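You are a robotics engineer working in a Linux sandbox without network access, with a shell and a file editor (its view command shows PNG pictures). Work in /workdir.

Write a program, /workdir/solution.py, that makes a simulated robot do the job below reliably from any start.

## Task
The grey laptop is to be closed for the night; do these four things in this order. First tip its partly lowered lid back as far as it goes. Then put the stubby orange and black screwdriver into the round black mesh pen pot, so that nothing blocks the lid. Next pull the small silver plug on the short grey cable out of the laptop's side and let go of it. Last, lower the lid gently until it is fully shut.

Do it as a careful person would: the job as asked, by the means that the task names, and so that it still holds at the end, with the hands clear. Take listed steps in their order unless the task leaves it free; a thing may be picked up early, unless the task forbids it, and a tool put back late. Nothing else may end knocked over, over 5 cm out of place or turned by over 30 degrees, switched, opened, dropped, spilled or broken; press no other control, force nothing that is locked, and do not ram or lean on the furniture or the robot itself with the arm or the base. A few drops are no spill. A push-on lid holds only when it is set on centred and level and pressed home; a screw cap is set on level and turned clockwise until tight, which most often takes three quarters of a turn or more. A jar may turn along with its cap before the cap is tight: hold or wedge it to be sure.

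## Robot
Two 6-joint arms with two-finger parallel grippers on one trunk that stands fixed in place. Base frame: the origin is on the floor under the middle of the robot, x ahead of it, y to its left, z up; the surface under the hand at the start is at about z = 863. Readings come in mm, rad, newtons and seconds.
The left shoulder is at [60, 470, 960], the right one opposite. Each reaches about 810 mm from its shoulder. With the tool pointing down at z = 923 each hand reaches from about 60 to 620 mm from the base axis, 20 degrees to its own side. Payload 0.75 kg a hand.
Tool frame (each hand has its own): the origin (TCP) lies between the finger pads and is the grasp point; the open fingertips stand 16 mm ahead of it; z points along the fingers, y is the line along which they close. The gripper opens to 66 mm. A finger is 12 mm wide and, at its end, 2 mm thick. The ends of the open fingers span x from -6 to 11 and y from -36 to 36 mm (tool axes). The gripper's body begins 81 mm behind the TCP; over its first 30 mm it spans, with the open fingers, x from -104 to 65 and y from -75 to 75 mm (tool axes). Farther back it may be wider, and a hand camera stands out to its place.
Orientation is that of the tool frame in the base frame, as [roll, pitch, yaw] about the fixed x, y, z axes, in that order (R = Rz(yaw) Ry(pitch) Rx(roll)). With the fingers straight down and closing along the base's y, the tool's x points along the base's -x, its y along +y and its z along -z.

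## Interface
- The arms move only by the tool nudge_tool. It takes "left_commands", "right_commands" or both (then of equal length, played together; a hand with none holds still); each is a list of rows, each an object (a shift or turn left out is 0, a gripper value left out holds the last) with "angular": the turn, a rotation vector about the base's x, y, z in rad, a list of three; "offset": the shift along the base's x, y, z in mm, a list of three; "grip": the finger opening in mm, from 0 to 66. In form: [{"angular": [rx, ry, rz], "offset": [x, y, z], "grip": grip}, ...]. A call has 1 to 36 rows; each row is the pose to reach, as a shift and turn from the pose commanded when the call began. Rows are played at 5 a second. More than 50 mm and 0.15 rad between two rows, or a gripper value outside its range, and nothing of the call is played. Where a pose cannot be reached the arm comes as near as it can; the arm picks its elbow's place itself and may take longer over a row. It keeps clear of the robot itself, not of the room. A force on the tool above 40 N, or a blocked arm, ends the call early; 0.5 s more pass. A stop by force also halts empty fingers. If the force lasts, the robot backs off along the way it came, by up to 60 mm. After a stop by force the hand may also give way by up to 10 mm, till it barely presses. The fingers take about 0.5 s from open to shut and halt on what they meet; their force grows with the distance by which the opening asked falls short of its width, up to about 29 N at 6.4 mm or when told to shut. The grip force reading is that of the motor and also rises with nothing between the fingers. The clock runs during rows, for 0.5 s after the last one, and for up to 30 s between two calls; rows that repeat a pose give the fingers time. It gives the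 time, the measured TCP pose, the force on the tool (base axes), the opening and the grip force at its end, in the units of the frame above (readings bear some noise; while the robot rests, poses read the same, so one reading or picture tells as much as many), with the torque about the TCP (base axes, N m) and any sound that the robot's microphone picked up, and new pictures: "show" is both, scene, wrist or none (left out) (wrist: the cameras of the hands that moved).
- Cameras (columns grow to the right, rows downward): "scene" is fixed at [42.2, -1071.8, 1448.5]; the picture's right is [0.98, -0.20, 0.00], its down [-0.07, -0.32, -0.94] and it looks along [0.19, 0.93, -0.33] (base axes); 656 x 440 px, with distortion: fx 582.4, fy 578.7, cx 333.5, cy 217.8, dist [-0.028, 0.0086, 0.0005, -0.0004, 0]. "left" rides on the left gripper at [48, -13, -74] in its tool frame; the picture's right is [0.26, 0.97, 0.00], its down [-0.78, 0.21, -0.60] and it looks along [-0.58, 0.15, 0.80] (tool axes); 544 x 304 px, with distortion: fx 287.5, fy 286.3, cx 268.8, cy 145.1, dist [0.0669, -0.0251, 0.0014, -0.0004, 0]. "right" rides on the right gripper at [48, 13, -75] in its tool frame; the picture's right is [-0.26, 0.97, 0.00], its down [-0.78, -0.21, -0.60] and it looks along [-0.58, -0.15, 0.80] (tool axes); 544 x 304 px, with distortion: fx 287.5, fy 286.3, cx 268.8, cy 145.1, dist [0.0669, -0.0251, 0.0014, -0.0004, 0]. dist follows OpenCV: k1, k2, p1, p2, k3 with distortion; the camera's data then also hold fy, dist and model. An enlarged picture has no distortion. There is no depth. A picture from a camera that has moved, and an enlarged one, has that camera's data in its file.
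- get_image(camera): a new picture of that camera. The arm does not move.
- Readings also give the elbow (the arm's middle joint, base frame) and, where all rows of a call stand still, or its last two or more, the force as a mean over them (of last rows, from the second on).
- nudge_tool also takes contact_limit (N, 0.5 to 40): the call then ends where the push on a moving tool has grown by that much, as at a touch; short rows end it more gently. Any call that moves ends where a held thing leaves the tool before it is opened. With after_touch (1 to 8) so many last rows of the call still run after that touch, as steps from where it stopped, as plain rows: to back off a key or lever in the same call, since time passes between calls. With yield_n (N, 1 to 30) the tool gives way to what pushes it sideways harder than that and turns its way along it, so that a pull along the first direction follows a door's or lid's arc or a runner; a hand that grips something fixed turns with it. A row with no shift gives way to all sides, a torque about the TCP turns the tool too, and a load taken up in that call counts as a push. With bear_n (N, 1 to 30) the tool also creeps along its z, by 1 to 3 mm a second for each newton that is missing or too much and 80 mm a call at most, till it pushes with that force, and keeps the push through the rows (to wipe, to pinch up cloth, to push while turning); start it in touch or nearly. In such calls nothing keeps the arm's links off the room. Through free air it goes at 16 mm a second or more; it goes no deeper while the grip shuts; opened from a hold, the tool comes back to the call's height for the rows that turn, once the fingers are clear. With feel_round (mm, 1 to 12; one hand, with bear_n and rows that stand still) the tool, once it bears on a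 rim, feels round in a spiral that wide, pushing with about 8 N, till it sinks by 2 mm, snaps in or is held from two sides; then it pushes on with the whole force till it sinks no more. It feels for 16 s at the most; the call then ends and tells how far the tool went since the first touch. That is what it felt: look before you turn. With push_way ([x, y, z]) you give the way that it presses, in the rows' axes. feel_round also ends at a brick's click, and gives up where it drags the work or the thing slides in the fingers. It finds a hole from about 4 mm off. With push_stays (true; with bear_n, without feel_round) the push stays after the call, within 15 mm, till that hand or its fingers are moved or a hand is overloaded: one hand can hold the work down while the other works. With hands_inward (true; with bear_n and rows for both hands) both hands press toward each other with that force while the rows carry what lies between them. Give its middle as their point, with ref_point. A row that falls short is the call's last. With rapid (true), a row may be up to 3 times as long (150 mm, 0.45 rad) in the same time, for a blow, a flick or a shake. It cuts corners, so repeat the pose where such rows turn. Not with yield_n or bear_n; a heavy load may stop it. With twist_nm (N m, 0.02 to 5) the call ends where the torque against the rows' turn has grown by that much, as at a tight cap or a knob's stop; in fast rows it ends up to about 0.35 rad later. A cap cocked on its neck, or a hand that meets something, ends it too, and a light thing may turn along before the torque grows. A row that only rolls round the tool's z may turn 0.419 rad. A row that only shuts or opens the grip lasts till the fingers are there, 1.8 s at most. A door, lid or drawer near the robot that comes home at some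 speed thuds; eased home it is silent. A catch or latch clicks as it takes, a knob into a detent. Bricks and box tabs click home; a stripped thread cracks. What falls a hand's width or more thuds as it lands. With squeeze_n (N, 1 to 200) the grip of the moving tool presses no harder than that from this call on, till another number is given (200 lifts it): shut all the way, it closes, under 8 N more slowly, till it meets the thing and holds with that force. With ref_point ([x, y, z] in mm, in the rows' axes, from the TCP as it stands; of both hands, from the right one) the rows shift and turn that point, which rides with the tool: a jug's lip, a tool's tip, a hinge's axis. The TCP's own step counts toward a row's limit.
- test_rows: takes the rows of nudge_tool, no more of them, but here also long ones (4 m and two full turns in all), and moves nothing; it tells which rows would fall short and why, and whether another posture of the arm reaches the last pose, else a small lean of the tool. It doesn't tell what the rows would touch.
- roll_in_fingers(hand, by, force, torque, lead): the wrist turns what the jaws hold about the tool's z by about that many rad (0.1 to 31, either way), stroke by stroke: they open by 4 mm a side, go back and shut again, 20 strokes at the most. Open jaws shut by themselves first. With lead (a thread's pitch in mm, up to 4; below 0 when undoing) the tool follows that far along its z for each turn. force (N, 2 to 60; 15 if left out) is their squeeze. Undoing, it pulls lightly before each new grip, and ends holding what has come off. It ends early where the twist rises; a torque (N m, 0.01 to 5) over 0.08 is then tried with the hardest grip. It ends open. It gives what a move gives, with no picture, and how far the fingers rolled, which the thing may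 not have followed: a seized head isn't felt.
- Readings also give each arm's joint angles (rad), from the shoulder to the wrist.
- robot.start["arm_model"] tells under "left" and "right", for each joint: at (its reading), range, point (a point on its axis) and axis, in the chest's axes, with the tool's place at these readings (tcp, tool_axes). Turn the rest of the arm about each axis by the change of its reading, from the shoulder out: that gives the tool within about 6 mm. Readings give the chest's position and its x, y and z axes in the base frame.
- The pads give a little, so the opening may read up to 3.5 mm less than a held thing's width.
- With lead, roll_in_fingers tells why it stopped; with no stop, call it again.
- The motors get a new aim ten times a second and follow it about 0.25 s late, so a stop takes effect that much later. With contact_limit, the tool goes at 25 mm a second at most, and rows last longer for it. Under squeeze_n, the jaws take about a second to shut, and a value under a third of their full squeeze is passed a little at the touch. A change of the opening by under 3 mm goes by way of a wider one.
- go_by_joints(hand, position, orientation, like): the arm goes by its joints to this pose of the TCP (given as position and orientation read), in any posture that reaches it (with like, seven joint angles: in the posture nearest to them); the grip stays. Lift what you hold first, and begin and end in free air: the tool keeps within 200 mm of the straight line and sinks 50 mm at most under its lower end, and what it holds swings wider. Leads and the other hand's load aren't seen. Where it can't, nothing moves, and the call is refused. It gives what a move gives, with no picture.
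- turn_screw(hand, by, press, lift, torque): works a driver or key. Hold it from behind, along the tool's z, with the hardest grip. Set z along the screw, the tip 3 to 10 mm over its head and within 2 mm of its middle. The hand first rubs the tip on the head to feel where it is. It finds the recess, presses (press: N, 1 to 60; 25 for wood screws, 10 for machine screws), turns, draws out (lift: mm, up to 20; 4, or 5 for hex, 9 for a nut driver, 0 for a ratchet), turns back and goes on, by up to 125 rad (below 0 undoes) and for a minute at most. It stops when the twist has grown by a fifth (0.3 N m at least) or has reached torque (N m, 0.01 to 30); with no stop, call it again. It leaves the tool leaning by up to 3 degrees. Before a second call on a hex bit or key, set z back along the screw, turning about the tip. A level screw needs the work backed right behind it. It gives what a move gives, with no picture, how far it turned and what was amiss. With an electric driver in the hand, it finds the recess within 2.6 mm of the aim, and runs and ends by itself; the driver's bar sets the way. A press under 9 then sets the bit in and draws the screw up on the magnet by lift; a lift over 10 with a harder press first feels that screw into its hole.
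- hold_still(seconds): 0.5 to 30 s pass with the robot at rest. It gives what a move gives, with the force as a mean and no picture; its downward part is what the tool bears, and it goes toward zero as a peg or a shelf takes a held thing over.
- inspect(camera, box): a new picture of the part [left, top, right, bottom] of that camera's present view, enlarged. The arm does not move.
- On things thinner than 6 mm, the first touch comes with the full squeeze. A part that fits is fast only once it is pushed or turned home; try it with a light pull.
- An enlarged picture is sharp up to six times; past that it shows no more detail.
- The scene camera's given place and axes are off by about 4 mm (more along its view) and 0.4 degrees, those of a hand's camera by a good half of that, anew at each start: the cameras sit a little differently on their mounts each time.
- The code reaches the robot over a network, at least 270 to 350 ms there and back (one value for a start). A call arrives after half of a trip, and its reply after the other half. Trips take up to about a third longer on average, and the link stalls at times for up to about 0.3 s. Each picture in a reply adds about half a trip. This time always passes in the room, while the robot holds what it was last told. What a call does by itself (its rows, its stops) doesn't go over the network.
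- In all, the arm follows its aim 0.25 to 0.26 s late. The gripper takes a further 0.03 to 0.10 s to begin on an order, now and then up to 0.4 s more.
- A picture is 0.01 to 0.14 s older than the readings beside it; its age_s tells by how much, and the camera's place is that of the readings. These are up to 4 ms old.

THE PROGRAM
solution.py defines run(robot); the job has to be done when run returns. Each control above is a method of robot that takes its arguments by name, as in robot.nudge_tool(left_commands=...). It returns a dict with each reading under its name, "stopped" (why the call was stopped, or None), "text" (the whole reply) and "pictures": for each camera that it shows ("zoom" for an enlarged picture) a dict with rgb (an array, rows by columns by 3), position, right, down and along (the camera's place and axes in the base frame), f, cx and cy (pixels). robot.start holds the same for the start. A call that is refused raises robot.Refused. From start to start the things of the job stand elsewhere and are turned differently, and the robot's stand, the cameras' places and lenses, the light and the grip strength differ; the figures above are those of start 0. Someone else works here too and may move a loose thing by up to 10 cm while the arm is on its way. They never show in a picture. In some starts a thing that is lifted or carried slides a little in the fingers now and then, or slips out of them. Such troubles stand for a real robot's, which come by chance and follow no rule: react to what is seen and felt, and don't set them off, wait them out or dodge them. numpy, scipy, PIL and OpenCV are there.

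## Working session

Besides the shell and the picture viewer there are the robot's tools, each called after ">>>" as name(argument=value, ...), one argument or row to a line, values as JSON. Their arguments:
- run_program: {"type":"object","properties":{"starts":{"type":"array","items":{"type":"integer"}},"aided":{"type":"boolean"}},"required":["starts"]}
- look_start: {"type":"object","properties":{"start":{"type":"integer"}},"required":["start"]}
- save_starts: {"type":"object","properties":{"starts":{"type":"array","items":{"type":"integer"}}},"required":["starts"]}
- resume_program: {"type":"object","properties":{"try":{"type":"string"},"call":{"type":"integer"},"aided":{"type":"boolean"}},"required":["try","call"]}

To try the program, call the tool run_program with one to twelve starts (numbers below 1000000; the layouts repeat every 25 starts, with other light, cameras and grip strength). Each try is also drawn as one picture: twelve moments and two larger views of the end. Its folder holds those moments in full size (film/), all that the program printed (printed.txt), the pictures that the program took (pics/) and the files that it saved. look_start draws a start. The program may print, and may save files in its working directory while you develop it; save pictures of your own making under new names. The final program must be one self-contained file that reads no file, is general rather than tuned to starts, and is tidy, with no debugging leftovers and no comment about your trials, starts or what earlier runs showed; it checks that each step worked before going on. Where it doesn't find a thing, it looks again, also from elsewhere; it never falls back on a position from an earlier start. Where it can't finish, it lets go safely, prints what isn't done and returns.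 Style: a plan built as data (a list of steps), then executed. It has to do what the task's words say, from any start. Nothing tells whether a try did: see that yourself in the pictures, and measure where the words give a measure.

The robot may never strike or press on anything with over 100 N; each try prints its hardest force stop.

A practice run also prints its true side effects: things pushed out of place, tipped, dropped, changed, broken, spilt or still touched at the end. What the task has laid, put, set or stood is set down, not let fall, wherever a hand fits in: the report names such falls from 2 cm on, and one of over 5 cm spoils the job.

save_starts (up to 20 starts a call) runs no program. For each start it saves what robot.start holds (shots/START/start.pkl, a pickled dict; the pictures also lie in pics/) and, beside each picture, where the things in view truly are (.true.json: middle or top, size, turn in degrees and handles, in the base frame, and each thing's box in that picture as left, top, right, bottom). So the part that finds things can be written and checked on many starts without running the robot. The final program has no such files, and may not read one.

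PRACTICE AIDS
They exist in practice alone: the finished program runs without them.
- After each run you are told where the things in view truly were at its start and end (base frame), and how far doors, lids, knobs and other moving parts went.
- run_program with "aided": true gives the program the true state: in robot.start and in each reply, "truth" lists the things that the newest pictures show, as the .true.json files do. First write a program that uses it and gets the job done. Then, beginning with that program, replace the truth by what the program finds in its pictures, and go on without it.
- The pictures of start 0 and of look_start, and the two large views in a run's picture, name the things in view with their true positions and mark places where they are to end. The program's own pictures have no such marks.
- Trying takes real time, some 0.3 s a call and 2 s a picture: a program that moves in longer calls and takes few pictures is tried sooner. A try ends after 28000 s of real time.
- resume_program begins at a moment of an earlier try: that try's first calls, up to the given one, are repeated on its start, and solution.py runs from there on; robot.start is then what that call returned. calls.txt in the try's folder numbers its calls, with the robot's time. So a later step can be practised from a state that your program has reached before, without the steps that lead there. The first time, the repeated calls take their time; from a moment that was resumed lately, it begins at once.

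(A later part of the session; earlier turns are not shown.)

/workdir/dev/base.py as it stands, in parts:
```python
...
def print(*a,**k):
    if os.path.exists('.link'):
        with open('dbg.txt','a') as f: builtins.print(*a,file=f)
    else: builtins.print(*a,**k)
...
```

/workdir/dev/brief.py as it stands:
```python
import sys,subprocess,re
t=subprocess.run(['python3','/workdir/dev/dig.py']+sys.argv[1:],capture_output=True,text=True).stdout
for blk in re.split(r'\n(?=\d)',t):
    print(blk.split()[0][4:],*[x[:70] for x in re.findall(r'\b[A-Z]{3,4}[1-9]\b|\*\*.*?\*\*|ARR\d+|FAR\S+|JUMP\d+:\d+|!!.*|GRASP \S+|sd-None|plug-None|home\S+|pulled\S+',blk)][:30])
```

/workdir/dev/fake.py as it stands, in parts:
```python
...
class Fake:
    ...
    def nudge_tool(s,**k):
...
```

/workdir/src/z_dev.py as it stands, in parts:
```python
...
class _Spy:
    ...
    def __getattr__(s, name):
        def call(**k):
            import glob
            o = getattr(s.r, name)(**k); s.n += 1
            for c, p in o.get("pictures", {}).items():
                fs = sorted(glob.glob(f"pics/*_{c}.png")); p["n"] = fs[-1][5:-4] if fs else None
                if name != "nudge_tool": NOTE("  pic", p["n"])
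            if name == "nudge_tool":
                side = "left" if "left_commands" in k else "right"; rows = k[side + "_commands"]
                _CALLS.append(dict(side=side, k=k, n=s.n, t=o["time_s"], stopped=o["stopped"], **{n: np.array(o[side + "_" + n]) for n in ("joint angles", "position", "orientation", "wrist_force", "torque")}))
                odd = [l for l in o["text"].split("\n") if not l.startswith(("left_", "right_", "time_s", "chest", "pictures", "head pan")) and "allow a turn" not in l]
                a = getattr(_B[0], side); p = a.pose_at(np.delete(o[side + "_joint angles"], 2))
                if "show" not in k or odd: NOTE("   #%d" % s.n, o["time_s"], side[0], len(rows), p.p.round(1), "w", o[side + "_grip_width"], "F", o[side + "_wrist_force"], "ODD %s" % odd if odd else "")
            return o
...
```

```bash
cd /workdir; python3 dev/brief.py 017; python3 dev/dig.py 017_start14 017_start113
```

```text
start113 FARlT[5,26,4,71,0.792,0.08] FARrT[10,20,0,128,0.824,0.11] GRASP r0>y15,59° **#63 ['heard: click, click']** **#64 ['heard: click, click, click, click']** GRASP r0>y15,59° **#88 ['heard: click, click, click, click', 'stopped in row 4 (right h GRASP r0>y50,80° GRASP r38 pulled[0.2,-29.9,1.1,9.8] home[-188.1,18.0]
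start14 FARlT[2,-1,8,72,0.754,0.08] FARrT[-11,9,8,127,0.705,0.1] GRASP r38 **#88 ['heard: pop', 'stops so far: 1, the hardest at 40 N', 'stopped  pulled[-0.2,-2.4,1.6,9.9] **#89 ['stops so far: 1, the hardest at 40 N']** **#90 ['stops so far: 1, the hardest at 40 N']** **#91 ['stops so far: 1, the hardest at 40 N']** **#92 ['stops so far: 1, the hardest at 40 N']** **#93 ['stops so far: 1, the hardest at 40 N']** PULL1 **#94 ['stops so far: 1, the hardest at 40 N']** **#95 ['stops so far: 1, the hardest at 40 N']** **#96 ['stops so far: 1, the hardest at 40 N']** **#97 ['stops so far: 1, the hardest at 40 N']** **#98 ['stops so far: 1, the hardest at 40 N']** **#99 ['stops so far: 1, the hardest at 40 N']** **#100 ['stops so far: 1, the hardest at 40 N']** **#101 ['stops so far: 1, the hardest at 40 N']** **#102 ['stops so far: 1, the hardest at 40 N']** **#103 ['stops so far: 1, the hardest at 40 N']** **#104 ['stops so far: 1, the hardest at 40 N']** **#105 ['stops so far: 1, the hardest at 40 N']** **#106 ['stops so far: 1, the hardest at 40 N']** **#107 ['stops so far: 1, the hardest at 40 N']** **#108 ['stops so far: 1, the hardest at 40 N']** pulled[1.5,-29.5,2.6,9.6] **#109 ['stops so far: 1, the hardest at 40 N']** **#110 ['stops so far: 1, the hardest at 40 N']** **#111 ['stops so far: 1, the hardest at 40 N']**
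start203 FARlT[23,157,8,72,0.783,0.1] FARrT[-5,148,12,129,0.753,0.12] JUMP47:7 GRASP r38 JUMP64:5 pulled[1.1,-29.9,-2.6,9.9] home[-188.7,17.9]
start205 FARlT[-4,137,6,71,0.803,0.15] FARrT[-36,141,8,126,0.734,0.1] GRASP r38 **#55 ['heard: click']** pulled[0.6,-27.1,0.6,10.1] **#97 ['heard: thud']** home[-189.1,17.4]
start207 FARlT[4,21,-9,69,0.886,0.09] FARrT[11,3,3,129,0.748,0.15] GRASP l0>y85,59° GRASP r38 pulled[0.5,-29.6,-1.5,9.9] home[-188.4,17.2]
start21 FARlT[-4,11,-4,70,0.769,0.08] FARrT[-9,-7,0,127,0.858,0.18] GRASP r0f>y85,59° **#63 ['heard: click, click, click, click', 'stopped in row 4 (right h GRASP r0f>y85,59° GRASP r38 pulled[0.7,-28.4,0.1,9.9] home[-189.2,18.2]
017_start113 
  TIP0 lap[] lap[] lap[468, 80, 863, 21, 71] FARlT[5,26,4,71,0.792,0.08] l[162,162,162] pushed[-3.2,-3.7,1.0] lid130.2(0.27) lid130.2(0.24) 
  PUT0 FARrT[10,20,0,128,0.824,0.11] r[169,167,168] pot(-260,-149 0.48/0.17) sd(-89,-85,137° 1.02) sd(-89,-85,135° 1.06) GRASP r0>y15,59° sd(-89,-85,135° 1.19) sd(-89,-85,135° 1.19) atpick[0.3,0.1,1.7] **#63 ['heard: click, click']** **#64 ['heard: click, click, click, click']** sd(-83,-92,137° 1.03) sd(-83,-92,137° 1.06) GRASP r0>y15,59° sd(-83,-92,137° 1.19) sd(-82,-91,137° 1.19) atpick[0.1,0.7,1.9] **#88 ['heard: click, click, click, click', 'stopped in row 4 (right hand): the held thing left the tool; the commanded pose is now the measured one']** sd(-78,-100,129° 1.01) sd(-77,-100,130° 1.05) GRASP r0>y50,80° sd(-76,-100,130° 1.17) sd(-76,-99,130° 1.17) atpick[0.0,-0.6,0.5] sd(-175,48,78° 1.05) sd(-177,48,78° 1.07) GRASP r38 sd(-176,48,80° 1.04) sd(-176,48,80° 1.04) atpick[-0.9,1.6,0.0] nofix rimshown[0.4] pot(-258,-148 0.28/0.00) nofix rimshown[0.6] pot(-261,-147 0.32/0.00) inpot[0.4,0.7,-2.5] pot(-259,-149 0.39/0.14) orangeinpot[700.9] 
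  PULL0 pl(-44,-161 1.1) pl(-43,-161 1.2) pl(-43,-162 1.3) atplug[0.4,-1.0,0.4] pulled[0.2,-29.9,1.1,9.8] pl(-42,-190 0.6) 
  SHUT0 lid130.5(0.25) lid130.2(0.24) home[-188.1,18.0] nofix real[518.0,17.7]
017_start14 
  TIP0 lap[511, 116, 863, 23, 71] FARlT[2,-1,8,72,0.754,0.08] l[167,167,165] pushed[-2.8,-2.5,2.3] lid130.8(0.27) lid130.5(0.22) 
  PUT0 FARrT[-11,9,8,127,0.705,0.1] r[180,180,182] pot(-261,-148 0.44/0.26) sd(-179,16,48° 1.02) sd(-180,16,47° 1.02) GRASP r38 sd(-180,15,45° 1.03) sd(-180,16,44° 1.03) atpick[0.7,-0.9,0.4] nofix rimshown[0.4] pot(-261,-146 0.31/0.00) nofix rimshown[0.6] pot(-263,-147 0.33/0.00) inpot[-0.1,0.8,-3.1] pot(-260,-148 0.40/0.14) orangeinpot[814.5] 
  PULL0 pl(-44,-162 0.8) pl(-43,-161 1.1) pl(-43,-162 1.2) atplug[-0.1,-0.3,1.2] **#88 ['heard: pop', 'stops so far: 1, the hardest at 40 N', 'stopped in row 5 (right hand): the force on the tool passed its limit at 40 N (the readings a** pulled[-0.2,-2.4,1.6,9.9] **#89 ['stops so far: 1, the hardest at 40 N']** **#90 ['stops so far: 1, the hardest at 40 N']** **#91 ['stops so far: 1, the hardest at 40 N']** **#92 ['stops so far: 1, the hardest at 40 N']** **#93 ['stops so far: 1, the hardest at 40 N']** pl(-46,-163 0.7) 
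  PULL1 **#94 ['stops so far: 1, the hardest at 40 N']** **#95 ['stops so far: 1, the hardest at 40 N']** pl(-46,-163 0.8) **#96 ['stops so far: 1, the hardest at 40 N']** **#97 ['stops so far: 1, the hardest at 40 N']** **#98 ['stops so far: 1, the hardest at 40 N']** **#99 ['stops so far: 1, the hardest at 40 N']** **#100 ['stops so far: 1, the hardest at 40 N']** **#101 ['stops so far: 1, the hardest at 40 N']** **#102 ['stops so far: 1, the hardest at 40 N']** pl(-44,-167 0.9) **#103 ['stops so far: 1, the hardest at 40 N']** **#104 ['stops so far: 1, the hardest at 40 N']** pl(-44,-168 0.9) **#105 ['stops so far: 1, the hardest at 40 N']** **#106 ['stops so far: 1, the hardest at 40 N']** atplug[0.5,-0.6,0.1] **#107 ['stops so far: 1, the hardest at 40 N']** **#108 ['stops so far: 1, the hardest at 40 N']** pulled[1.5,-29.5,2.6,9.6] **#109 ['stops so far: 1, the hardest at 40 N']** **#110 ['stops so far: 1, the hardest at 40 N']** **#111 ['stops so far: 1, the hardest at 40 N']** **#112 ['stops so far: 1, the hardest at 40 N']** **#113 ['stops so far: 1, the hardest at 40 N']** pl(-44,-189 0.6) 
  SHUT0 **#114 ['stops so far: 1, the hardest at 40 N']** **#115 ['stops so far: 1, the hardest at 40 N']** **#116 ['stops so far: 1, the hardest at 40 N']** **#117 ['stops so far: 1, the hardest at 40 N']** **#118 ['stops so far: 1, the hardest at 40 N']** lid130.8(0.26) lid130.5(0.24) **#119 ['stops so far: 1, the hardest at 40 N']** **#120 ['stops so far: 1, the hardest at 40 N']** **#121 ['stops so far: 1, the hardest at 40 N']** **#122 ['stops so far: 1, the hardest at 40 N']** **#123 ['stops so far: 1, the hardest at 40 N']** **#124 ['stops so far: 1, the hardest at 40 N']** home[-188.8,19.7] **#125 ['stops so far: 1, the hardest at 40 N']** **#126 ['stops so far: 1, the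 hardest at 40 N']** **#127 ['stops so far: 1, the hardest at 40 N']** nofix **#128 ['stops so far: 1, the hardest at 40 N']** **#129 ['stops so far: 1, the hardest at 40 N']** real[347.5,8.6]
```

```bash
cd /workdir; sed -i 's/and "allow a turn" not in l\]/and "allow a turn" not in l and "stops so far" not in l]/' src/z_dev.py; grep -n -A12 "STEP shut" runs/017_start205/dbg.txt | cut -c1-200 | tail -8; grep -B3 -A3 thud runs/017_start205/dbg.txt | cut -c1-200; echo; for s in 113 203 207 21 14; do grep -B3 "^home" runs/017_start$s/dbg.txt | cut -c1-120; done; echo; grep -A6 "at pick" runs/017_start113/dbg.txt | cut -c1-220;  grep -A6 "at pick" runs/017_start21/dbg.txt | cut -c1-220; grep -B2 -A6 "at plug" runs/017_start14/dbg.txt | cut -c1-420
```

```text
159-  fix left pic 115_left True [-0.08  0.69 -0.09] [ 0.1  -0.07 -0.13] (12.9, [(51, [-0.0, 1.0]), (51, [-0.0, 1.0])])
160-   #91 183.6 l 5 [-122.1   54.7  162.1] w 65.9 F [-6.1, 15.0, -7.1] 
161-  arrival 4.726
162-  fix left pic 117_left True [-0.53  0.26 -0.13] [ 0.02  0.09 -0.01] (12.6, [(50, [-1.0, 1.0]), (50, [-1.0, 1.0]), (24, [-1.0, 20.0])])
163-  lid fit 130.75 0.853 0.617
164-  lid fit 130.25 0.874 0.64
165-   #93 189.3 l 18 [120.4  85.1 212.9] w 65.9 F [-10.8, 2.8, -1.7] 
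166-  arrival 3.196
   #94 190.5 l 2 [121.2  85.6 214.4] w 65.9 F [19.3, -6.7, 5.1] 
   #95 198.5 l 36 [-212.    79.3   83.9] w 65.9 F [1.6, -1.4, 6.9] 
   #96 200.1 l 4 [-219.2   80.2   53.5] w 65.9 F [2.1, 1.1, 4.9] 
   #97 208.1 l 36 [-222.1   78.7   35.3] w 65.9 F [-1.4, 3.6, 14.1] ODD ['heard: thud']
   #98 209.5 l 3 [-222.1   78.7   34.9] w 65.9 F [-1.8, 6.0, 14.4] 
home -189.131 17.435
   #99 211.7 l 7 [-222.1   79.1  104.7] w 65.9 F [-0.3, -1.1, -8.2] 

   #173 359.3 l 4 [-220.    80.7   59.1] w 66.0 F [1.8, -2.6, 7.2] 
   #174 367.4 l 36 [-221.4   81.5   39.4] w 66.0 F [1.6, -2.5, 8.0] 
   #175 370.8 l 13 [-221.2   81.1   35.3] w 66.0 F [-3.7, 8.7, 9.5] 
home -188.138 17.956
   #95 195.6 l 4 [-218.8   79.    54.7] w 65.5 F [1.6, 0.7, 8.7] 
   #96 203.6 l 36 [-220.9   77.8   35.5] w 65.5 F [0.0, 0.2, 18.9] 
   #97 205.4 l 5 [-221.7   77.2   35.4] w 65.5 F [-2.9, 9.2, 14.0] 
home -188.694 17.946
   #128 285.8 l 4 [-219.    80.5   55.7] w 66.0 F [1.5, -3.8, 7.8] 
   #129 293.9 l 36 [-221.3   79.5   34.7] w 66.0 F [-0.5, -0.6, 10.0] 
   #130 296.1 l 7 [-221.3   79.3   34.8] w 66.0 F [-1.1, 3.3, 14.9] 
home -188.37 17.199
   #152 316.7 l 4 [-218.7   80.1   56.7] w 65.5 F [0.4, 0.6, 4.1] 
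   #153 324.7 l 36 [-222.2   80.4   36.2] w 65.5 F [-2.3, 8.0, 5.6] 
   #154 327.4 l 9 [-222.1   78.9   35.7] w 65.5 F [-6.7, 15.6, 6.6] 
home -189.181 18.204
   #122 251.1 l 4 [-220.    80.1   59.4] w 65.7 F [2.1, -1.7, 7.3] ODD ['stops so far: 1, the hardest at 40 N']
   #123 259.4 l 36 [-221.6   79.8   39.4] w 65.7 F [-1.1, 2.2, 3.6] ODD ['stops so far: 1, the hardest at 40 N']
   #124 262.9 l 13 [-221.9   78.5   37. ] w 65.7 F [-5.6, 8.0, 9.3] ODD ['stops so far: 1, the hardest at 40 N']
home -188.805 19.742

at pick [0.32 0.07 1.69]
   #61 137.2 r 3 [-91.7 -85.6  35.5] w 35.1 F [0.0, 0.4, 0.1] 
   #62 138.7 r 3 [-93.2 -86.4  36.4] w 34.7 F [-2.2, -2.1, -6.3] 
   #63 140.1 r 3 [-93.2 -86.4  35.1] w 34.1 F [17.3, 22.2, 5.3] ODD ['heard: click, click']
   #64 142.4 r 5 [-91.  -84.8  71. ] w 0.0 F [-9.5, -12.9, -2.8] ODD ['heard: click, click, click, click']
   #65 143.9 r 3 [-91.1 -84.6  71. ] w 49.0 F [9.2, 11.7, 3.1] 
   #66 146.2 r 7 [-90.5 -85.6 135.5] w 49.0 F [-20.2, -24.5, -9.8] 
--
at pick [0.06 0.73 1.94]
   #85 185.0 r 3 [-84.5 -90.9  39.7] w 35.5 F [-5.1, -6.2, -0.6] 
   #86 186.4 r 3 [-84.2 -90.7  47.2] w 35.5 F [1.5, 2.3, -6.1] 
   #87 187.8 r 3 [-83.8 -90.5  47.2] w 34.7 F [2.4, 3.2, -1.8] 
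   #88 190.4 r 4 [-83.7 -91.3  72.3] w 0.0 F [-5.5, -4.7, -2.8] ODD ['heard: click, click, click, click', 'stopped in row 4 (right hand): the held thing left the tool; the commanded pose is now the measured one']
   #89 191.8 r 3 [-83.8 -91.1  72.3] w 48.9 F [6.0, 6.5, 2.3] 
   #90 194.1 r 7 [-83.6 -93.5 137.1] w 48.9 F [-11.0, -13.5, -3.5] 
--
at pick [ 0.01 -0.61  0.45]
   #107 230.7 r 3 [-77.8 -99.5  37.7] w 38.2 F [-9.9, -10.2, -5.3] 
   #108 232.1 r 3 [-77.7 -99.4  45.5] w 33.9 F [-6.0, -6.9, -9.1] 
   #109 233.5 r 3 [-77.7 -99.4  45.5] w 33.4 F [7.0, 7.0, 1.2] 
   #110 235.2 r 4 [-78.6 -98.6  71.6] w 33.4 F [-3.1, -4.0, -10.0] 
   #111 238.4 r 12 [-177.5   51.9   70.3] w 33.4 F [-6.8, -17.7, -3.2] 
  arrival 2.505
--
at pick [-0.89  1.55  0.04]
   #132 277.7 r 3 [-176.6   48.8   37.5] w 35.6 F [-0.7, 1.3, -0.4] 
   #133 279.2 r 3 [-176.7   48.5   40.7] w 35.5 F [3.2, 4.9, -6.9] 
   #134 280.6 r 3 [-176.5   49.7   41.8] w 34.8 F [6.9, 9.3, 2.2] 
   #135 282.2 r 4 [-178.    45.4   68.6] w 34.8 F [-1.5, 0.1, -10.6] 
   #136 286.4 r 17 [-277.5 -166.   214.5] w 34.8 F [0.8, 2.0, -9.1] 
  arrival 2.358
at pick [ 0.73  0.05 -1.42]
   #60 132.9 r 3 [-107.9  -78.2   36.4] w 35.6 F [12.1, 12.4, 3.8] 
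   #61 134.4 r 3 [-107.5  -78.    41.4] w 35.6 F [-1.7, -1.2, -10.0] 
   #62 135.9 r 3 [-106.8  -77.8   40.5] w 34.8 F [10.3, 9.3, 1.2] 
   #63 138.5 r 4 [-108.7  -77.9   73.9] w 0.0 F [-1.1, -1.2, -0.3] ODD ['heard: click, click, click, click', 'stopped in row 4 (right hand): the held thing left the tool; the commanded pose is now the measured one']
   #64 139.9 r 3 [-108.7  -77.9   73.9] w 49.1 F [-8.1, -9.7, -4.0] 
   #65 142.2 r 7 [-109.   -78.   139.7] w 49.1 F [-20.4, -19.7, -9.1] 
--
at pick [ 0.47 -0.02  0.04]
   #81 172.8 r 3 [-88.  -74.   38.7] w 35.6 F [-11.7, -12.9, -0.2] 
   #82 174.2 r 3 [-88.1 -74.1  45.5] w 35.6 F [15.4, 15.3, -1.4] 
   #83 175.8 r 3 [-87.5 -73.8  45.5] w 35.1 F [13.7, 13.6, 3.0] 
   #84 177.5 r 4 [-88.6 -73.6  70.9] w 35.1 F [-2.1, -0.6, -9.3] 
   #85 183.5 r 26 [-178.6   84.5   70.4] w 35.1 F [3.2, 5.4, 3.0] 
  arrival 2.401
--
at pick [1.22 0.5  1.16]
   #109 230.6 r 3 [-180.1   82.8   36.8] w 35.6 F [-0.3, -0.9, 1.3] 
   #110 232.0 r 3 [-180.2   83.5   42.4] w 35.6 F [0.7, 0.1, -10.3] 
   #111 233.5 r 3 [-180.2   83.1   43.5] w 34.8 F [-4.5, -8.4, -4.2] 
   #112 235.2 r 4 [-179.7   80.6   69. ] w 34.8 F [-0.4, 1.1, -9.4] 
   #113 239.3 r 16 [-281.1 -163.   214.2] w 34.6 F [0.2, 0.1, -10.2] 
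  arrival 3.223
   #85 170.7 r 3 [ -48.6 -171.8   31.6] w 24.0 F [2.6, 2.9, -3.3] 
   #86 172.4 r 4 [ -45.9 -167.1   21.6] w 24.0 F [-21.4, -17.4, -1.0] 
at plug [-0.09 -0.28  1.23] [ 0.2   0.34 -0.92]
   #87 173.9 r 3 [ -46.2 -167.2   21.3] w 10.2 F [21.3, 16.0, 3.0] 
   #88 175.6 r 12 [ -46.1 -169.2   22. ] w 9.9 F [-0.7, -1.8, 0.9] ODD ['heard: pop', 'stops so far: 1, the hardest at 40 N', 'stopped in row 5 (right hand): the force on the tool passed its limit at 40 N (the readings are from after the stop); the commanded pose is now the measured one']
pulled [-0.24 -2.35  1.63] 9.9
   #89 177.1 r 3 [ -45.9 -169.2   22.1] w 24.0 F [4.3, 3.1, -0.3] ODD ['stops so far: 1, the hardest at 40 N']
   #90 179.3 r 7 [ -58.7 -185.5   78.7] w 24.0 F [0.4, 1.7, -8.1] ODD ['stops so far: 1, the hardest at 40 N']
   #91 180.8 r 3 [ -57.6 -184.9   80.9] w 65.7 F [16.9, 11.8, 5.0] ODD ['stops so far: 1, the hardest at 40 N']
--
   #105 206.2 r 3 [ -49.2 -176.5   33.6] w 23.7 F [-11.5, -8.4, -5.3] ODD ['stops so far: 1, the hardest at 40 N']
   #106 207.9 r 4 [ -46.4 -173.4   19.5] w 23.7 F [-12.6, -9.8, 2.0] ODD ['stops so far: 1, the hardest at 40 N']
at plug [ 0.46 -0.57  0.13] [ 0.2   0.34 -0.92]
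   #107 209.4 r 3 [ -46.8 -172.2   19.5] w 9.6 F [-3.9, -3.9, -3.2] ODD ['stops so far: 1, the hardest at 40 N']
   #108 212.7 r 12 [ -45.3 -202.3   22. ] w 9.6 F [19.9, 13.9, -2.6] ODD ['stops so far: 1, the hardest at 40 N']
pulled [  1.51 -29.48   2.62] 9.6
   #109 214.2 r 3 [ -44.8 -203.1   22.5] w 23.7 F [-0.9, -1.9, -2.8] ODD ['stops so far: 1, the hardest at 40 N']
   #110 216.4 r 7 [ -55.6 -221.5   84.3] w 23.7 F [0.7, 0.9, -7.8] ODD ['stops so far: 1, the hardest at 40 N']
   #111 217.9 r 3 [ -55.3 -223.    84.8] w 65.7 F [-5.6, -1.9, -3.0] ODD ['stops so far: 1, the hardest at 40 N']
```

```bash
cd /workdir; cat > dev/mk_thud.py <<'E'
import pickle,sys,numpy as np
run,n,mode=sys.argv[1],int(sys.argv[2]),sys.argv[3]
C={c['n']:c for c in pickle.load(open(f'runs/{run}/calls.pkl','rb'))}
rows=np.array([r['offset']+r['angular'] for r in C[n]['k']['left_commands']])
rows=np.vstack([rows,rows[-1]+np.array([r['offset']+r['angular'] for r in C[n+1]['k']['left_commands']])])
np.set_printoptions(precision=3,suppress=True,linewidth=200)
if mode=='show': print(rows)
open('solution.py','w').write(f'''
import numpy as np
np.set_printoptions(precision=3,suppress=True,linewidth=200)
rows=np.array({rows.tolist()})
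def run(robot):
    def send(rs,**k):
        o=robot.nudge_tool(left_commands=[dict(offset=r[:3].tolist(),angular=r[3:].tolist()) for r in rs],**k)
        with open("o.txt","a") as f: print(o["left_position"],o["left_joint angles"],o["left_wrist_force"],[l for l in o["text"].split("\\n") if "heard" in l or "stopped" in l],file=f)
    mode={mode!r}
    if mode=="steps":
        for d in np.diff(np.vstack([0*rows[0],rows]),axis=0): send([d])
    else:
        k=int(mode) if mode.isdigit() else 1
        send(rows[k-1::k][:36])
''')
E
python3 dev/mk_thud.py 017_start205 97 show | awk 'NR<8 || NR%4==0'; python3 dev/mk_thud.py 017_start205 97 steps; sed -n 94,99p runs/017_start205/calls.txt | cut -c1-150
```

```text
[[ -0.145   0.175  -2.633   0.004   0.002  -0.   ]
 [ -0.305   0.359  -4.541   0.007   0.003  -0.   ]
 [ -0.439   0.477  -5.541   0.008   0.003  -0.   ]
 [ -0.544   0.521  -6.269   0.009   0.004  -0.001]
 [ -0.631   0.524  -6.932   0.009   0.004  -0.001]
 [ -0.705   0.502  -7.565   0.009   0.004  -0.001]
 [ -0.772   0.466  -8.182   0.01    0.005  -0.001]
 [ -0.834   0.421  -8.79    0.01    0.005  -0.001]
 [ -1.051   0.215 -11.181   0.011   0.006  -0.   ]
 [ -1.245   0.002 -13.557   0.012   0.007   0.   ]
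 [ -1.422  -0.208 -15.93    0.013   0.008   0.001]
 [ -1.589  -0.413 -18.303   0.014   0.009   0.002]
 [ -1.747  -0.615 -20.676   0.015   0.01    0.002]
 [ -1.899  -0.814 -23.049   0.016   0.011   0.003]
 [ -2.045  -1.011 -25.422   0.017   0.012   0.004]
94 190.5 s nudge_tool
95 198.5 s nudge_tool
96 200.1 s nudge_tool
97 208.1 s nudge_tool
98 209.5 s nudge_tool
99 211.7 s nudge_tool
```

>>> resume_program(
  try="017_start205",
  call=96,
)

```text
start 205: the program ran to its end; ended at 239 s after 39 calls; force stops 0; side effects: laptop lid is still touched; picture: runs/018_start205/film.png
truly, at the start (base frame, mm): laptop lid middle [425.0, 53.0, 975.0], turned to 69.9 degrees (shut 0.0, open 130.0); stubby screwdriver middle [324.0, 64.0, 892.0], turned 131.0 degrees; pen pot top [275.0, -173.0, 867.0], turned -90.0 degrees; silver adapter plug middle [480.0, -103.0, 870.0], turned 23.0 degrees; ring mint middle [443.0, -454.0, 990.0], turned -90.0 degrees; cardboard shuttle plate middle [465.0, -485.0, 990.0], turned to -0.0 degrees (shut -60.0, open 110.0); yellow sensor jumper wire middle [383.0, -370.0, 954.0]; cardboard mint feeder middle [478.0, -506.0, 985.0], turned -90.0 degrees; orange sensor jumper wire middle [392.0, -373.0, 947.0]; violet sensor jumper wire middle [401.0, -365.0, 944.0]; grey sensor jumper wire middle [409.0, -368.0, 943.0]; orange link wire middle [306.0, -342.0, 924.0]; teal link wire middle [341.0, -381.0, 909.0]; purple link wire middle [293.0, -336.0, 922.0]; tall yellow link wire middle [322.0, -329.0, 924.0]; long blue link wire middle [351.0, -335.0, 924.0]
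truly, at the end (base frame, mm): laptop lid middle [361.0, 25.0, 880.0], turned to -0.0 degrees (shut 0.0, open 130.0); stubby screwdriver middle [275.0, -167.0, 906.0], turned 87.0 degrees; pen pot top [275.0, -173.0, 867.0], turned -90.0 degrees; silver adapter plug middle [493.0, -127.0, 867.0], turned 22.0 degrees; grey laptop middle [356.0, 23.0, 869.0], turned -67.0 degrees; pen pot middle [275.0, -173.0, 912.0], turned -90.0 degrees; yellow sensor jumper wire middle [383.0, -370.0, 954.0]; orange link wire middle [306.0, -342.0, 924.0]; mint wrapper middle [379.0, -150.0, 865.0], turned -60.0 degrees; orange sensor jumper wire middle [392.0, -373.0, 947.0]; ring mint middle [443.0, -454.0, 990.0], turned -90.0 degrees; purple link wire middle [293.0, -336.0, 922.0]; tall yellow link wire middle [322.0, -329.0, 924.0]; ring mint middle [354.0, -175.0, 866.0], turned -50.0 degrees; violet sensor jumper wire middle [401.0, -365.0, 944.0]; rear white controller jumper wire middle [322.0, -292.0, 933.0]
truly, parts that move: laptop lid turns from 0 (shut) to 130 (open) degrees: 69.9 at the start, 0 to 130 on the way, -0 at the end; cardboard shuttle plate turns from -60 (shut) to 110 (open) degrees: -0 at the start, -0 to -0 on the way, -0 at the end; space key slides from 0 (shut) to 1 (open) mm: 0.9 at the start, -0 to 1 on the way, -0 at the end; n key slides from 0 (shut) to 1 (open) mm: -0 at the start, -0 to -0 on the way, -0 at the end; right alt key slides from 0 (shut) to 1 (open) mm: -0 at the start, -0 to -0 on the way, -0 at the end; m key slides from 0 (shut) to 1 (open) mm: -0 at the start, -0 to -0 on the way, -0 at the end; g key slides from 0 (shut) to 1 (open) mm: -0 at the start, -0 to -0 on the way, -0 at the end; h key slides from 0 (shut) to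 1 (open) mm: -0 at the start, -0 to -0 on the way, -0 at the end
```

```bash
cd /workdir; cut -c1-130 runs/018_start205/o.txt
```

```text
[226.1, 56.3, 915.6] [1.189, 0.183, 0.0, 1.874, -0.002, 0.74, 0.04] [3.1, -2.2, 6.9] []
[225.6, 56.5, 913.3] [1.19, 0.188, 0.0, 1.874, -0.002, 0.74, 0.04] [2.1, -1.2, 5.7] []
[225.4, 56.5, 912.3] [1.19, 0.188, 0.0, 1.876, -0.002, 0.737, 0.04] [1.1, -2.2, 6.8] []
[225.3, 56.7, 912.0] [1.19, 0.19, 0.0, 1.878, -0.002, 0.737, 0.04] [1.9, -2.0, 5.8] []
[225.6, 56.7, 911.4] [1.19, 0.19, 0.0, 1.878, -0.002, 0.735, 0.04] [0.8, -1.6, 6.0] []
[225.2, 57.0, 908.9] [1.19, 0.195, 0.0, 1.878, -0.002, 0.735, 0.04] [-1.5, 3.5, 2.8] []
[225.2, 57.2, 908.3] [1.19, 0.197, 0.0, 1.88, -0.002, 0.735, 0.04] [-0.4, 4.0, 2.1] []
[225.1, 57.2, 908.0] [1.192, 0.199, 0.0, 1.88, -0.003, 0.735, 0.04] [0.0, 3.1, 4.0] []
[225.0, 57.4, 907.5] [1.192, 0.199, 0.0, 1.88, -0.003, 0.735, 0.04] [0.0, 1.6, 5.4] []
[224.9, 57.4, 907.4] [1.192, 0.199, 0.0, 1.88, -0.003, 0.735, 0.04] [0.1, 2.4, 4.8] []
[224.9, 57.3, 906.7] [1.192, 0.201, 0.0, 1.88, -0.003, 0.733, 0.042] [0.4, -1.6, 6.6] []
[224.9, 57.0, 905.9] [1.192, 0.202, 0.0, 1.88, -0.003, 0.73, 0.042] [1.5, 0.0, 5.0] []
[224.9, 57.1, 905.7] [1.192, 0.202, 0.0, 1.88, -0.003, 0.73, 0.042] [1.2, 1.5, 5.7] []
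[224.6, 56.9, 904.8] [1.192, 0.204, 0.0, 1.881, -0.002, 0.728, 0.047] [-0.7, 3.0, 4.7] []
[224.6, 57.0, 904.2] [1.192, 0.206, 0.0, 1.881, 0.0, 0.728, 0.045] [0.9, 1.1, 5.5] []
[224.6, 57.0, 903.9] [1.192, 0.206, 0.0, 1.881, 0.0, 0.728, 0.045] [0.2, 1.1, 5.4] []
[224.4, 56.5, 903.2] [1.192, 0.208, 0.0, 1.881, 0.0, 0.724, 0.045] [0.7, -0.6, 6.3] []
[224.3, 56.6, 902.4] [1.192, 0.209, 0.0, 1.881, 0.0, 0.723, 0.045] [0.1, -0.1, 5.9] []
[224.6, 56.3, 901.9] [1.192, 0.211, 0.0, 1.883, 0.0, 0.721, 0.045] [0.4, 0.0, 5.8] []
[224.5, 56.3, 901.6] [1.192, 0.211, 0.0, 1.883, 0.0, 0.719, 0.045] [-0.2, 2.3, 5.0] []
[224.6, 56.0, 900.8] [1.192, 0.213, 0.0, 1.883, 0.0, 0.717, 0.045] [-0.4, 0.0, 5.3] []
[224.6, 55.7, 900.0] [1.192, 0.215, 0.0, 1.883, 0.0, 0.716, 0.045] [0.8, 0.6, 6.4] []
[224.5, 55.7, 899.8] [1.192, 0.216, 0.0, 1.885, 0.0, 0.716, 0.045] [0.8, 1.2, 5.8] []
[224.6, 55.4, 899.7] [1.194, 0.216, 0.0, 1.885, 0.0, 0.712, 0.045] [0.0, 1.7, 6.3] []
[224.4, 55.7, 899.0] [1.194, 0.216, 0.0, 1.885, 0.0, 0.712, 0.045] [-0.5, 2.5, 5.2] []
[224.4, 55.6, 898.5] [1.194, 0.218, 0.0, 1.885, 0.0, 0.71, 0.045] [-0.5, 2.1, 6.5] []
[224.5, 55.3, 898.5] [1.194, 0.218, 0.0, 1.885, 0.0, 0.709, 0.045] [-1.0, 3.0, 9.8] []
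[224.6, 55.2, 898.5] [1.194, 0.218, 0.0, 1.885, 0.0, 0.707, 0.045] [0.3, 3.5, 10.0] []
[224.6, 54.6, 898.8] [1.194, 0.218, 0.0, 1.885, 0.0, 0.707, 0.045] [-0.5, 4.1, 8.7] []
[224.7, 54.3, 898.8] [1.194, 0.218, 0.0, 1.885, 0.0, 0.703, 0.045] [-1.5, 4.4, 10.7] []
[224.7, 54.2, 898.7] [1.194, 0.218, 0.0, 1.885, 0.0, 0.703, 0.045] [-1.4, 4.6, 10.5] []
[224.9, 53.9, 898.7] [1.194, 0.22, 0.0, 1.885, 0.0, 0.7, 0.045] [-0.8, 2.0, 10.8] []
[225.0, 53.7, 898.7] [1.194, 0.22, 0.0, 1.887, 0.0, 0.698, 0.045] [-0.2, 2.5, 13.5] []
[225.0, 53.7, 898.6] [1.194, 0.22, 0.0, 1.887, 0.0, 0.698, 0.045] [0.2, 3.0, 13.9] []
[225.1, 53.7, 898.5] [1.194, 0.22, 0.0, 1.887, -0.005, 0.698, 0.052] [-3.3, 13.4, 9.3] []
[225.1, 53.6, 898.5] [1.196, 0.22, 0.0, 1.885, -0.005, 0.698, 0.054] [-3.3, 8.0, 11.9] []
[225.1, 53.5, 898.5] [1.196, 0.22, 0.0, 1.885, -0.005, 0.698, 0.054] [-2.9, 7.3, 13.8] []
[225.1, 53.5, 898.5] [1.196, 0.22, 0.0, 1.885, -0.005, 0.698, 0.054] [-2.5, 7.0, 13.2] []
[225.1, 53.5, 898.5] [1.196, 0.22, 0.0, 1.885, -0.005, 0.698, 0.056] [-2.2, 6.8, 13.4] []
```

```bash
cd /workdir; python3 dev/mk_thud.py 017_start205 97 1
```

```text
(no output)
```

>>> resume_program(
  try="017_start205",
  call=96,
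)

```text
start 205: the program ran to its end; ended at 208 s after 1 calls; force stops 0; side effects: laptop lid is still touched; picture: runs/019_start205/film.png
truly, at the start (base frame, mm): laptop lid middle [425.0, 53.0, 975.0], turned to 69.9 degrees (shut 0.0, open 130.0); stubby screwdriver middle [324.0, 64.0, 892.0], turned 131.0 degrees; pen pot top [275.0, -173.0, 867.0], turned -90.0 degrees; silver adapter plug middle [480.0, -103.0, 870.0], turned 23.0 degrees; ring mint middle [443.0, -454.0, 990.0], turned -90.0 degrees; cardboard shuttle plate middle [465.0, -485.0, 990.0], turned to -0.0 degrees (shut -60.0, open 110.0); yellow sensor jumper wire middle [383.0, -370.0, 954.0]; cardboard mint feeder middle [478.0, -506.0, 985.0], turned -90.0 degrees; orange sensor jumper wire middle [392.0, -373.0, 947.0]; violet sensor jumper wire middle [401.0, -365.0, 944.0]; grey sensor jumper wire middle [409.0, -368.0, 943.0]; orange link wire middle [306.0, -342.0, 924.0]; teal link wire middle [341.0, -381.0, 909.0]; purple link wire middle [293.0, -336.0, 922.0]; tall yellow link wire middle [322.0, -329.0, 924.0]; long blue link wire middle [351.0, -335.0, 924.0]
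truly, at the end (base frame, mm): laptop lid middle [361.0, 25.0, 880.0], turned to -0.0 degrees (shut 0.0, open 130.0); stubby screwdriver middle [275.0, -167.0, 906.0], turned 87.0 degrees; pen pot top [275.0, -173.0, 867.0], turned -90.0 degrees; silver adapter plug middle [493.0, -127.0, 867.0], turned 22.0 degrees; grey laptop middle [356.0, 24.0, 869.0], turned -67.0 degrees; pen pot middle [275.0, -173.0, 912.0], turned -90.0 degrees; yellow sensor jumper wire middle [383.0, -370.0, 954.0]; orange link wire middle [306.0, -342.0, 924.0]; orange sensor jumper wire middle [392.0, -373.0, 947.0]; ring mint middle [443.0, -454.0, 990.0], turned -90.0 degrees; purple link wire middle [293.0, -336.0, 922.0]; mint wrapper middle [379.0, -150.0, 865.0], turned -60.0 degrees; tall yellow link wire middle [322.0, -329.0, 924.0]; violet sensor jumper wire middle [401.0, -365.0, 944.0]; ring mint middle [354.0, -175.0, 866.0], turned -50.0 degrees; rear white controller jumper wire middle [322.0, -292.0, 933.0]
truly, parts that move: laptop lid turns from 0 (shut) to 130 (open) degrees: 69.9 at the start, -0 to 69.9 on the way, -0 at the end; cardboard shuttle plate turns from -60 (shut) to 110 (open) degrees: -0 at the start, -0 to -0 on the way, -0 at the end; left arrow key slides from 0 (shut) to 1 (open) mm: -0 at the start, -0 to -0 on the way, -0 at the end; up arrow key slides from 0 (shut) to 1 (open) mm: -0 at the start, -0 to -0 on the way, -0 at the end; right shift key slides from 0 (shut) to 1 (open) mm: -0 at the start, -0 to -0 on the way, -0 at the end; right arrow key slides from 0 (shut) to 1 (open) mm: -0 at the start, -0 to -0 on the way, -0 at the end; enter key slides from 0 (shut) to 1 (open) mm: -0 at the start, -0 to -0 on the way, -0 at the end
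```

```bash
cd /workdir; cut -c1-150 runs/019_start205/o.txt; for r in 012_start19 013_start21; do grep -B3 -A1 thud runs/$r/dbg.txt | cut -c1-140; done; grep -l thud runs/*/dbg.txt; ls runs | wc -l
```

```text
[224.4, 54.3, 898.5] [1.196, 0.22, 0.0, 1.883, -0.003, 0.705, 0.058] [-1.2, 2.8, 15.0] []
   #126 262.4 l 2 [121.5  86.5 215.8] w 65.9 F [5.2, -2.5, 3.6] 
   #127 270.4 l 36 [-212.2   79.    86.2] w 65.9 F [2.4, -1.8, 7.1] 
   #128 272.0 l 4 [-218.5   79.    55.3] w 65.9 F [2.4, -1.6, 7.1] 
   #129 275.3 l 12 [-219.9   77.8   36.6] w 65.9 F [0.6, -1.0, 13.9] ODD ['heard: thud']
home -186.903 19.22
   #115 239.6 l 2 [120.3  85.5 214.6] w 65.5 F [-0.2, -0.4, 1.7] 
   #116 247.7 l 36 [-212.1   80.4   84.7] w 65.5 F [1.7, -1.4, 6.0] 
   #117 249.4 l 4 [-219.4   80.1   55.8] w 65.5 F [2.5, -1.5, 6.0] 
   #118 252.6 l 12 [-221.6   78.2   34.8] w 65.5 F [1.3, -2.8, 13.2] ODD ['heard: thud']
home -188.616 17.369
runs/012_start19/dbg.txt
runs/013_start21/dbg.txt
runs/017_start205/dbg.txt
61
```

```bash
cd /workdir; python3 dev/mk_thud.py 017_start205 97 8
```

```text
(no output)
```

>>> resume_program(
  try="017_start205",
  call=96,
)

```text
start 205: the program ran to its end; ended at 202 s after 1 calls; force stops 0; side effects: laptop lid is still touched; picture: runs/020_start205/film.png
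truly, at the start (base frame, mm): laptop lid middle [425.0, 53.0, 975.0], turned to 69.9 degrees (shut 0.0, open 130.0); stubby screwdriver middle [324.0, 64.0, 892.0], turned 131.0 degrees; pen pot top [275.0, -173.0, 867.0], turned -90.0 degrees; silver adapter plug middle [480.0, -103.0, 870.0], turned 23.0 degrees; ring mint middle [443.0, -454.0, 990.0], turned -90.0 degrees; cardboard shuttle plate middle [465.0, -485.0, 990.0], turned to -0.0 degrees (shut -60.0, open 110.0); yellow sensor jumper wire middle [383.0, -370.0, 954.0]; cardboard mint feeder middle [478.0, -506.0, 985.0], turned -90.0 degrees; orange sensor jumper wire middle [392.0, -373.0, 947.0]; violet sensor jumper wire middle [401.0, -365.0, 944.0]; grey sensor jumper wire middle [409.0, -368.0, 943.0]; orange link wire middle [306.0, -342.0, 924.0]; teal link wire middle [341.0, -381.0, 909.0]; purple link wire middle [293.0, -336.0, 922.0]; tall yellow link wire middle [322.0, -329.0, 924.0]; long blue link wire middle [351.0, -335.0, 924.0]
truly, at the end (base frame, mm): laptop lid middle [361.0, 25.0, 880.0], turned to -0.0 degrees (shut 0.0, open 130.0); stubby screwdriver middle [275.0, -167.0, 906.0], turned 87.0 degrees; pen pot top [275.0, -173.0, 867.0], turned -90.0 degrees; silver adapter plug middle [493.0, -127.0, 867.0], turned 22.0 degrees; grey laptop middle [356.0, 24.0, 869.0], turned -67.0 degrees; pen pot middle [275.0, -173.0, 912.0], turned -90.0 degrees; yellow sensor jumper wire middle [383.0, -370.0, 954.0]; orange link wire middle [306.0, -342.0, 924.0]; orange sensor jumper wire middle [392.0, -373.0, 947.0]; ring mint middle [443.0, -454.0, 990.0], turned -90.0 degrees; purple link wire middle [293.0, -336.0, 922.0]; mint wrapper middle [379.0, -150.0, 865.0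], turned -60.0 degrees; tall yellow link wire middle [322.0, -329.0, 924.0]; violet sensor jumper wire middle [401.0, -365.0, 944.0]; ring mint middle [354.0, -175.0, 866.0], turned -50.0 degrees; rear white controller jumper wire middle [322.0, -292.0, 933.0]
truly, parts that move: laptop lid turns from 0 (shut) to 130 (open) degrees: 69.9 at the start, -0 to 69.9 on the way, -0 at the end; cardboard shuttle plate turns from -60 (shut) to 110 (open) degrees: -0 at the start, -0 to -0 on the way, -0 at the end; left arrow key slides from 0 (shut) to 1 (open) mm: -0 at the start, -0 to -0 on the way, -0 at the end; up arrow key slides from 0 (shut) to 1 (open) mm: -0 at the start, -0 to -0 on the way, -0 at the end; right shift key slides from 0 (shut) to 1 (open) mm: -0 at the start, -0 to -0 on the way, -0 at the end; right arrow key slides from 0 (shut) to 1 (open) mm: -0 at the start, -0 to -0 on the way, -0 at the end; enter key slides from 0 (shut) to 1 (open) mm: -0 at the start, -0 to -0 on the way, -0 at the end
```

```bash
cd /workdir; cut -c1-150 runs/020_start205/o.txt; python3 dev/mk_thud.py 017_start205 97 5
```

```text
[225.2, 54.6, 898.5] [1.192, 0.218, 0.0, 1.885, 0.002, 0.703, 0.044] [0.3, -0.8, 12.9] ['heard: thud']
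```

>>> resume_program(
  try="017_start205",
  call=96,
)

```text
start 205: the program ran to its end; ended at 202 s after 1 calls; force stops 0; side effects: laptop lid is still touched; picture: runs/021_start205/film.png
truly, at the start (base frame, mm): laptop lid middle [425.0, 53.0, 975.0], turned to 69.9 degrees (shut 0.0, open 130.0); stubby screwdriver middle [324.0, 64.0, 892.0], turned 131.0 degrees; pen pot top [275.0, -173.0, 867.0], turned -90.0 degrees; silver adapter plug middle [480.0, -103.0, 870.0], turned 23.0 degrees; ring mint middle [443.0, -454.0, 990.0], turned -90.0 degrees; cardboard shuttle plate middle [465.0, -485.0, 990.0], turned to -0.0 degrees (shut -60.0, open 110.0); yellow sensor jumper wire middle [383.0, -370.0, 954.0]; cardboard mint feeder middle [478.0, -506.0, 985.0], turned -90.0 degrees; orange sensor jumper wire middle [392.0, -373.0, 947.0]; violet sensor jumper wire middle [401.0, -365.0, 944.0]; grey sensor jumper wire middle [409.0, -368.0, 943.0]; orange link wire middle [306.0, -342.0, 924.0]; teal link wire middle [341.0, -381.0, 909.0]; purple link wire middle [293.0, -336.0, 922.0]; tall yellow link wire middle [322.0, -329.0, 924.0]; long blue link wire middle [351.0, -335.0, 924.0]
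truly, at the end (base frame, mm): laptop lid middle [361.0, 25.0, 880.0], turned to -0.0 degrees (shut 0.0, open 130.0); stubby screwdriver middle [275.0, -167.0, 906.0], turned 87.0 degrees; pen pot top [275.0, -173.0, 867.0], turned -90.0 degrees; silver adapter plug middle [493.0, -127.0, 867.0], turned 22.0 degrees; grey laptop middle [356.0, 24.0, 869.0], turned -67.0 degrees; pen pot middle [275.0, -173.0, 912.0], turned -90.0 degrees; yellow sensor jumper wire middle [383.0, -370.0, 954.0]; orange link wire middle [306.0, -342.0, 924.0]; orange sensor jumper wire middle [392.0, -373.0, 947.0]; ring mint middle [443.0, -454.0, 990.0], turned -90.0 degrees; purple link wire middle [293.0, -336.0, 922.0]; mint wrapper middle [379.0, -150.0, 865.0], turned -60.0 degrees; tall yellow link wire middle [322.0, -329.0, 924.0]; violet sensor jumper wire middle [401.0, -365.0, 944.0]; ring mint middle [354.0, -175.0, 866.0], turned -50.0 degrees; rear white controller jumper wire middle [322.0, -292.0, 933.0]
truly, parts that move: laptop lid turns from 0 (shut) to 130 (open) degrees: 69.9 at the start, -0 to 69.9 on the way, -0 at the end; cardboard shuttle plate turns from -60 (shut) to 110 (open) degrees: -0 at the start, -0 to -0 on the way, -0 at the end; left arrow key slides from 0 (shut) to 1 (open) mm: -0 at the start, -0 to -0 on the way, -0 at the end; up arrow key slides from 0 (shut) to 1 (open) mm: -0 at the start, -0 to -0 on the way, -0 at the end; right shift key slides from 0 (shut) to 1 (open) mm: -0 at the start, -0 to -0 on the way, -0 at the end; right arrow key slides from 0 (shut) to 1 (open) mm: -0 at the start, -0 to -0 on the way, -0 at the end; enter key slides from 0 (shut) to 1 (open) mm: -0 at the start, -0 to -0 on the way, -0 at the end
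```

```bash
cd /workdir; cut -c1-150 runs/021_start205/o.txt
```

```text
[225.0, 54.6, 898.5] [1.194, 0.22, 0.0, 1.885, -0.003, 0.707, 0.058] [0.7, -1.8, 15.2] []
```

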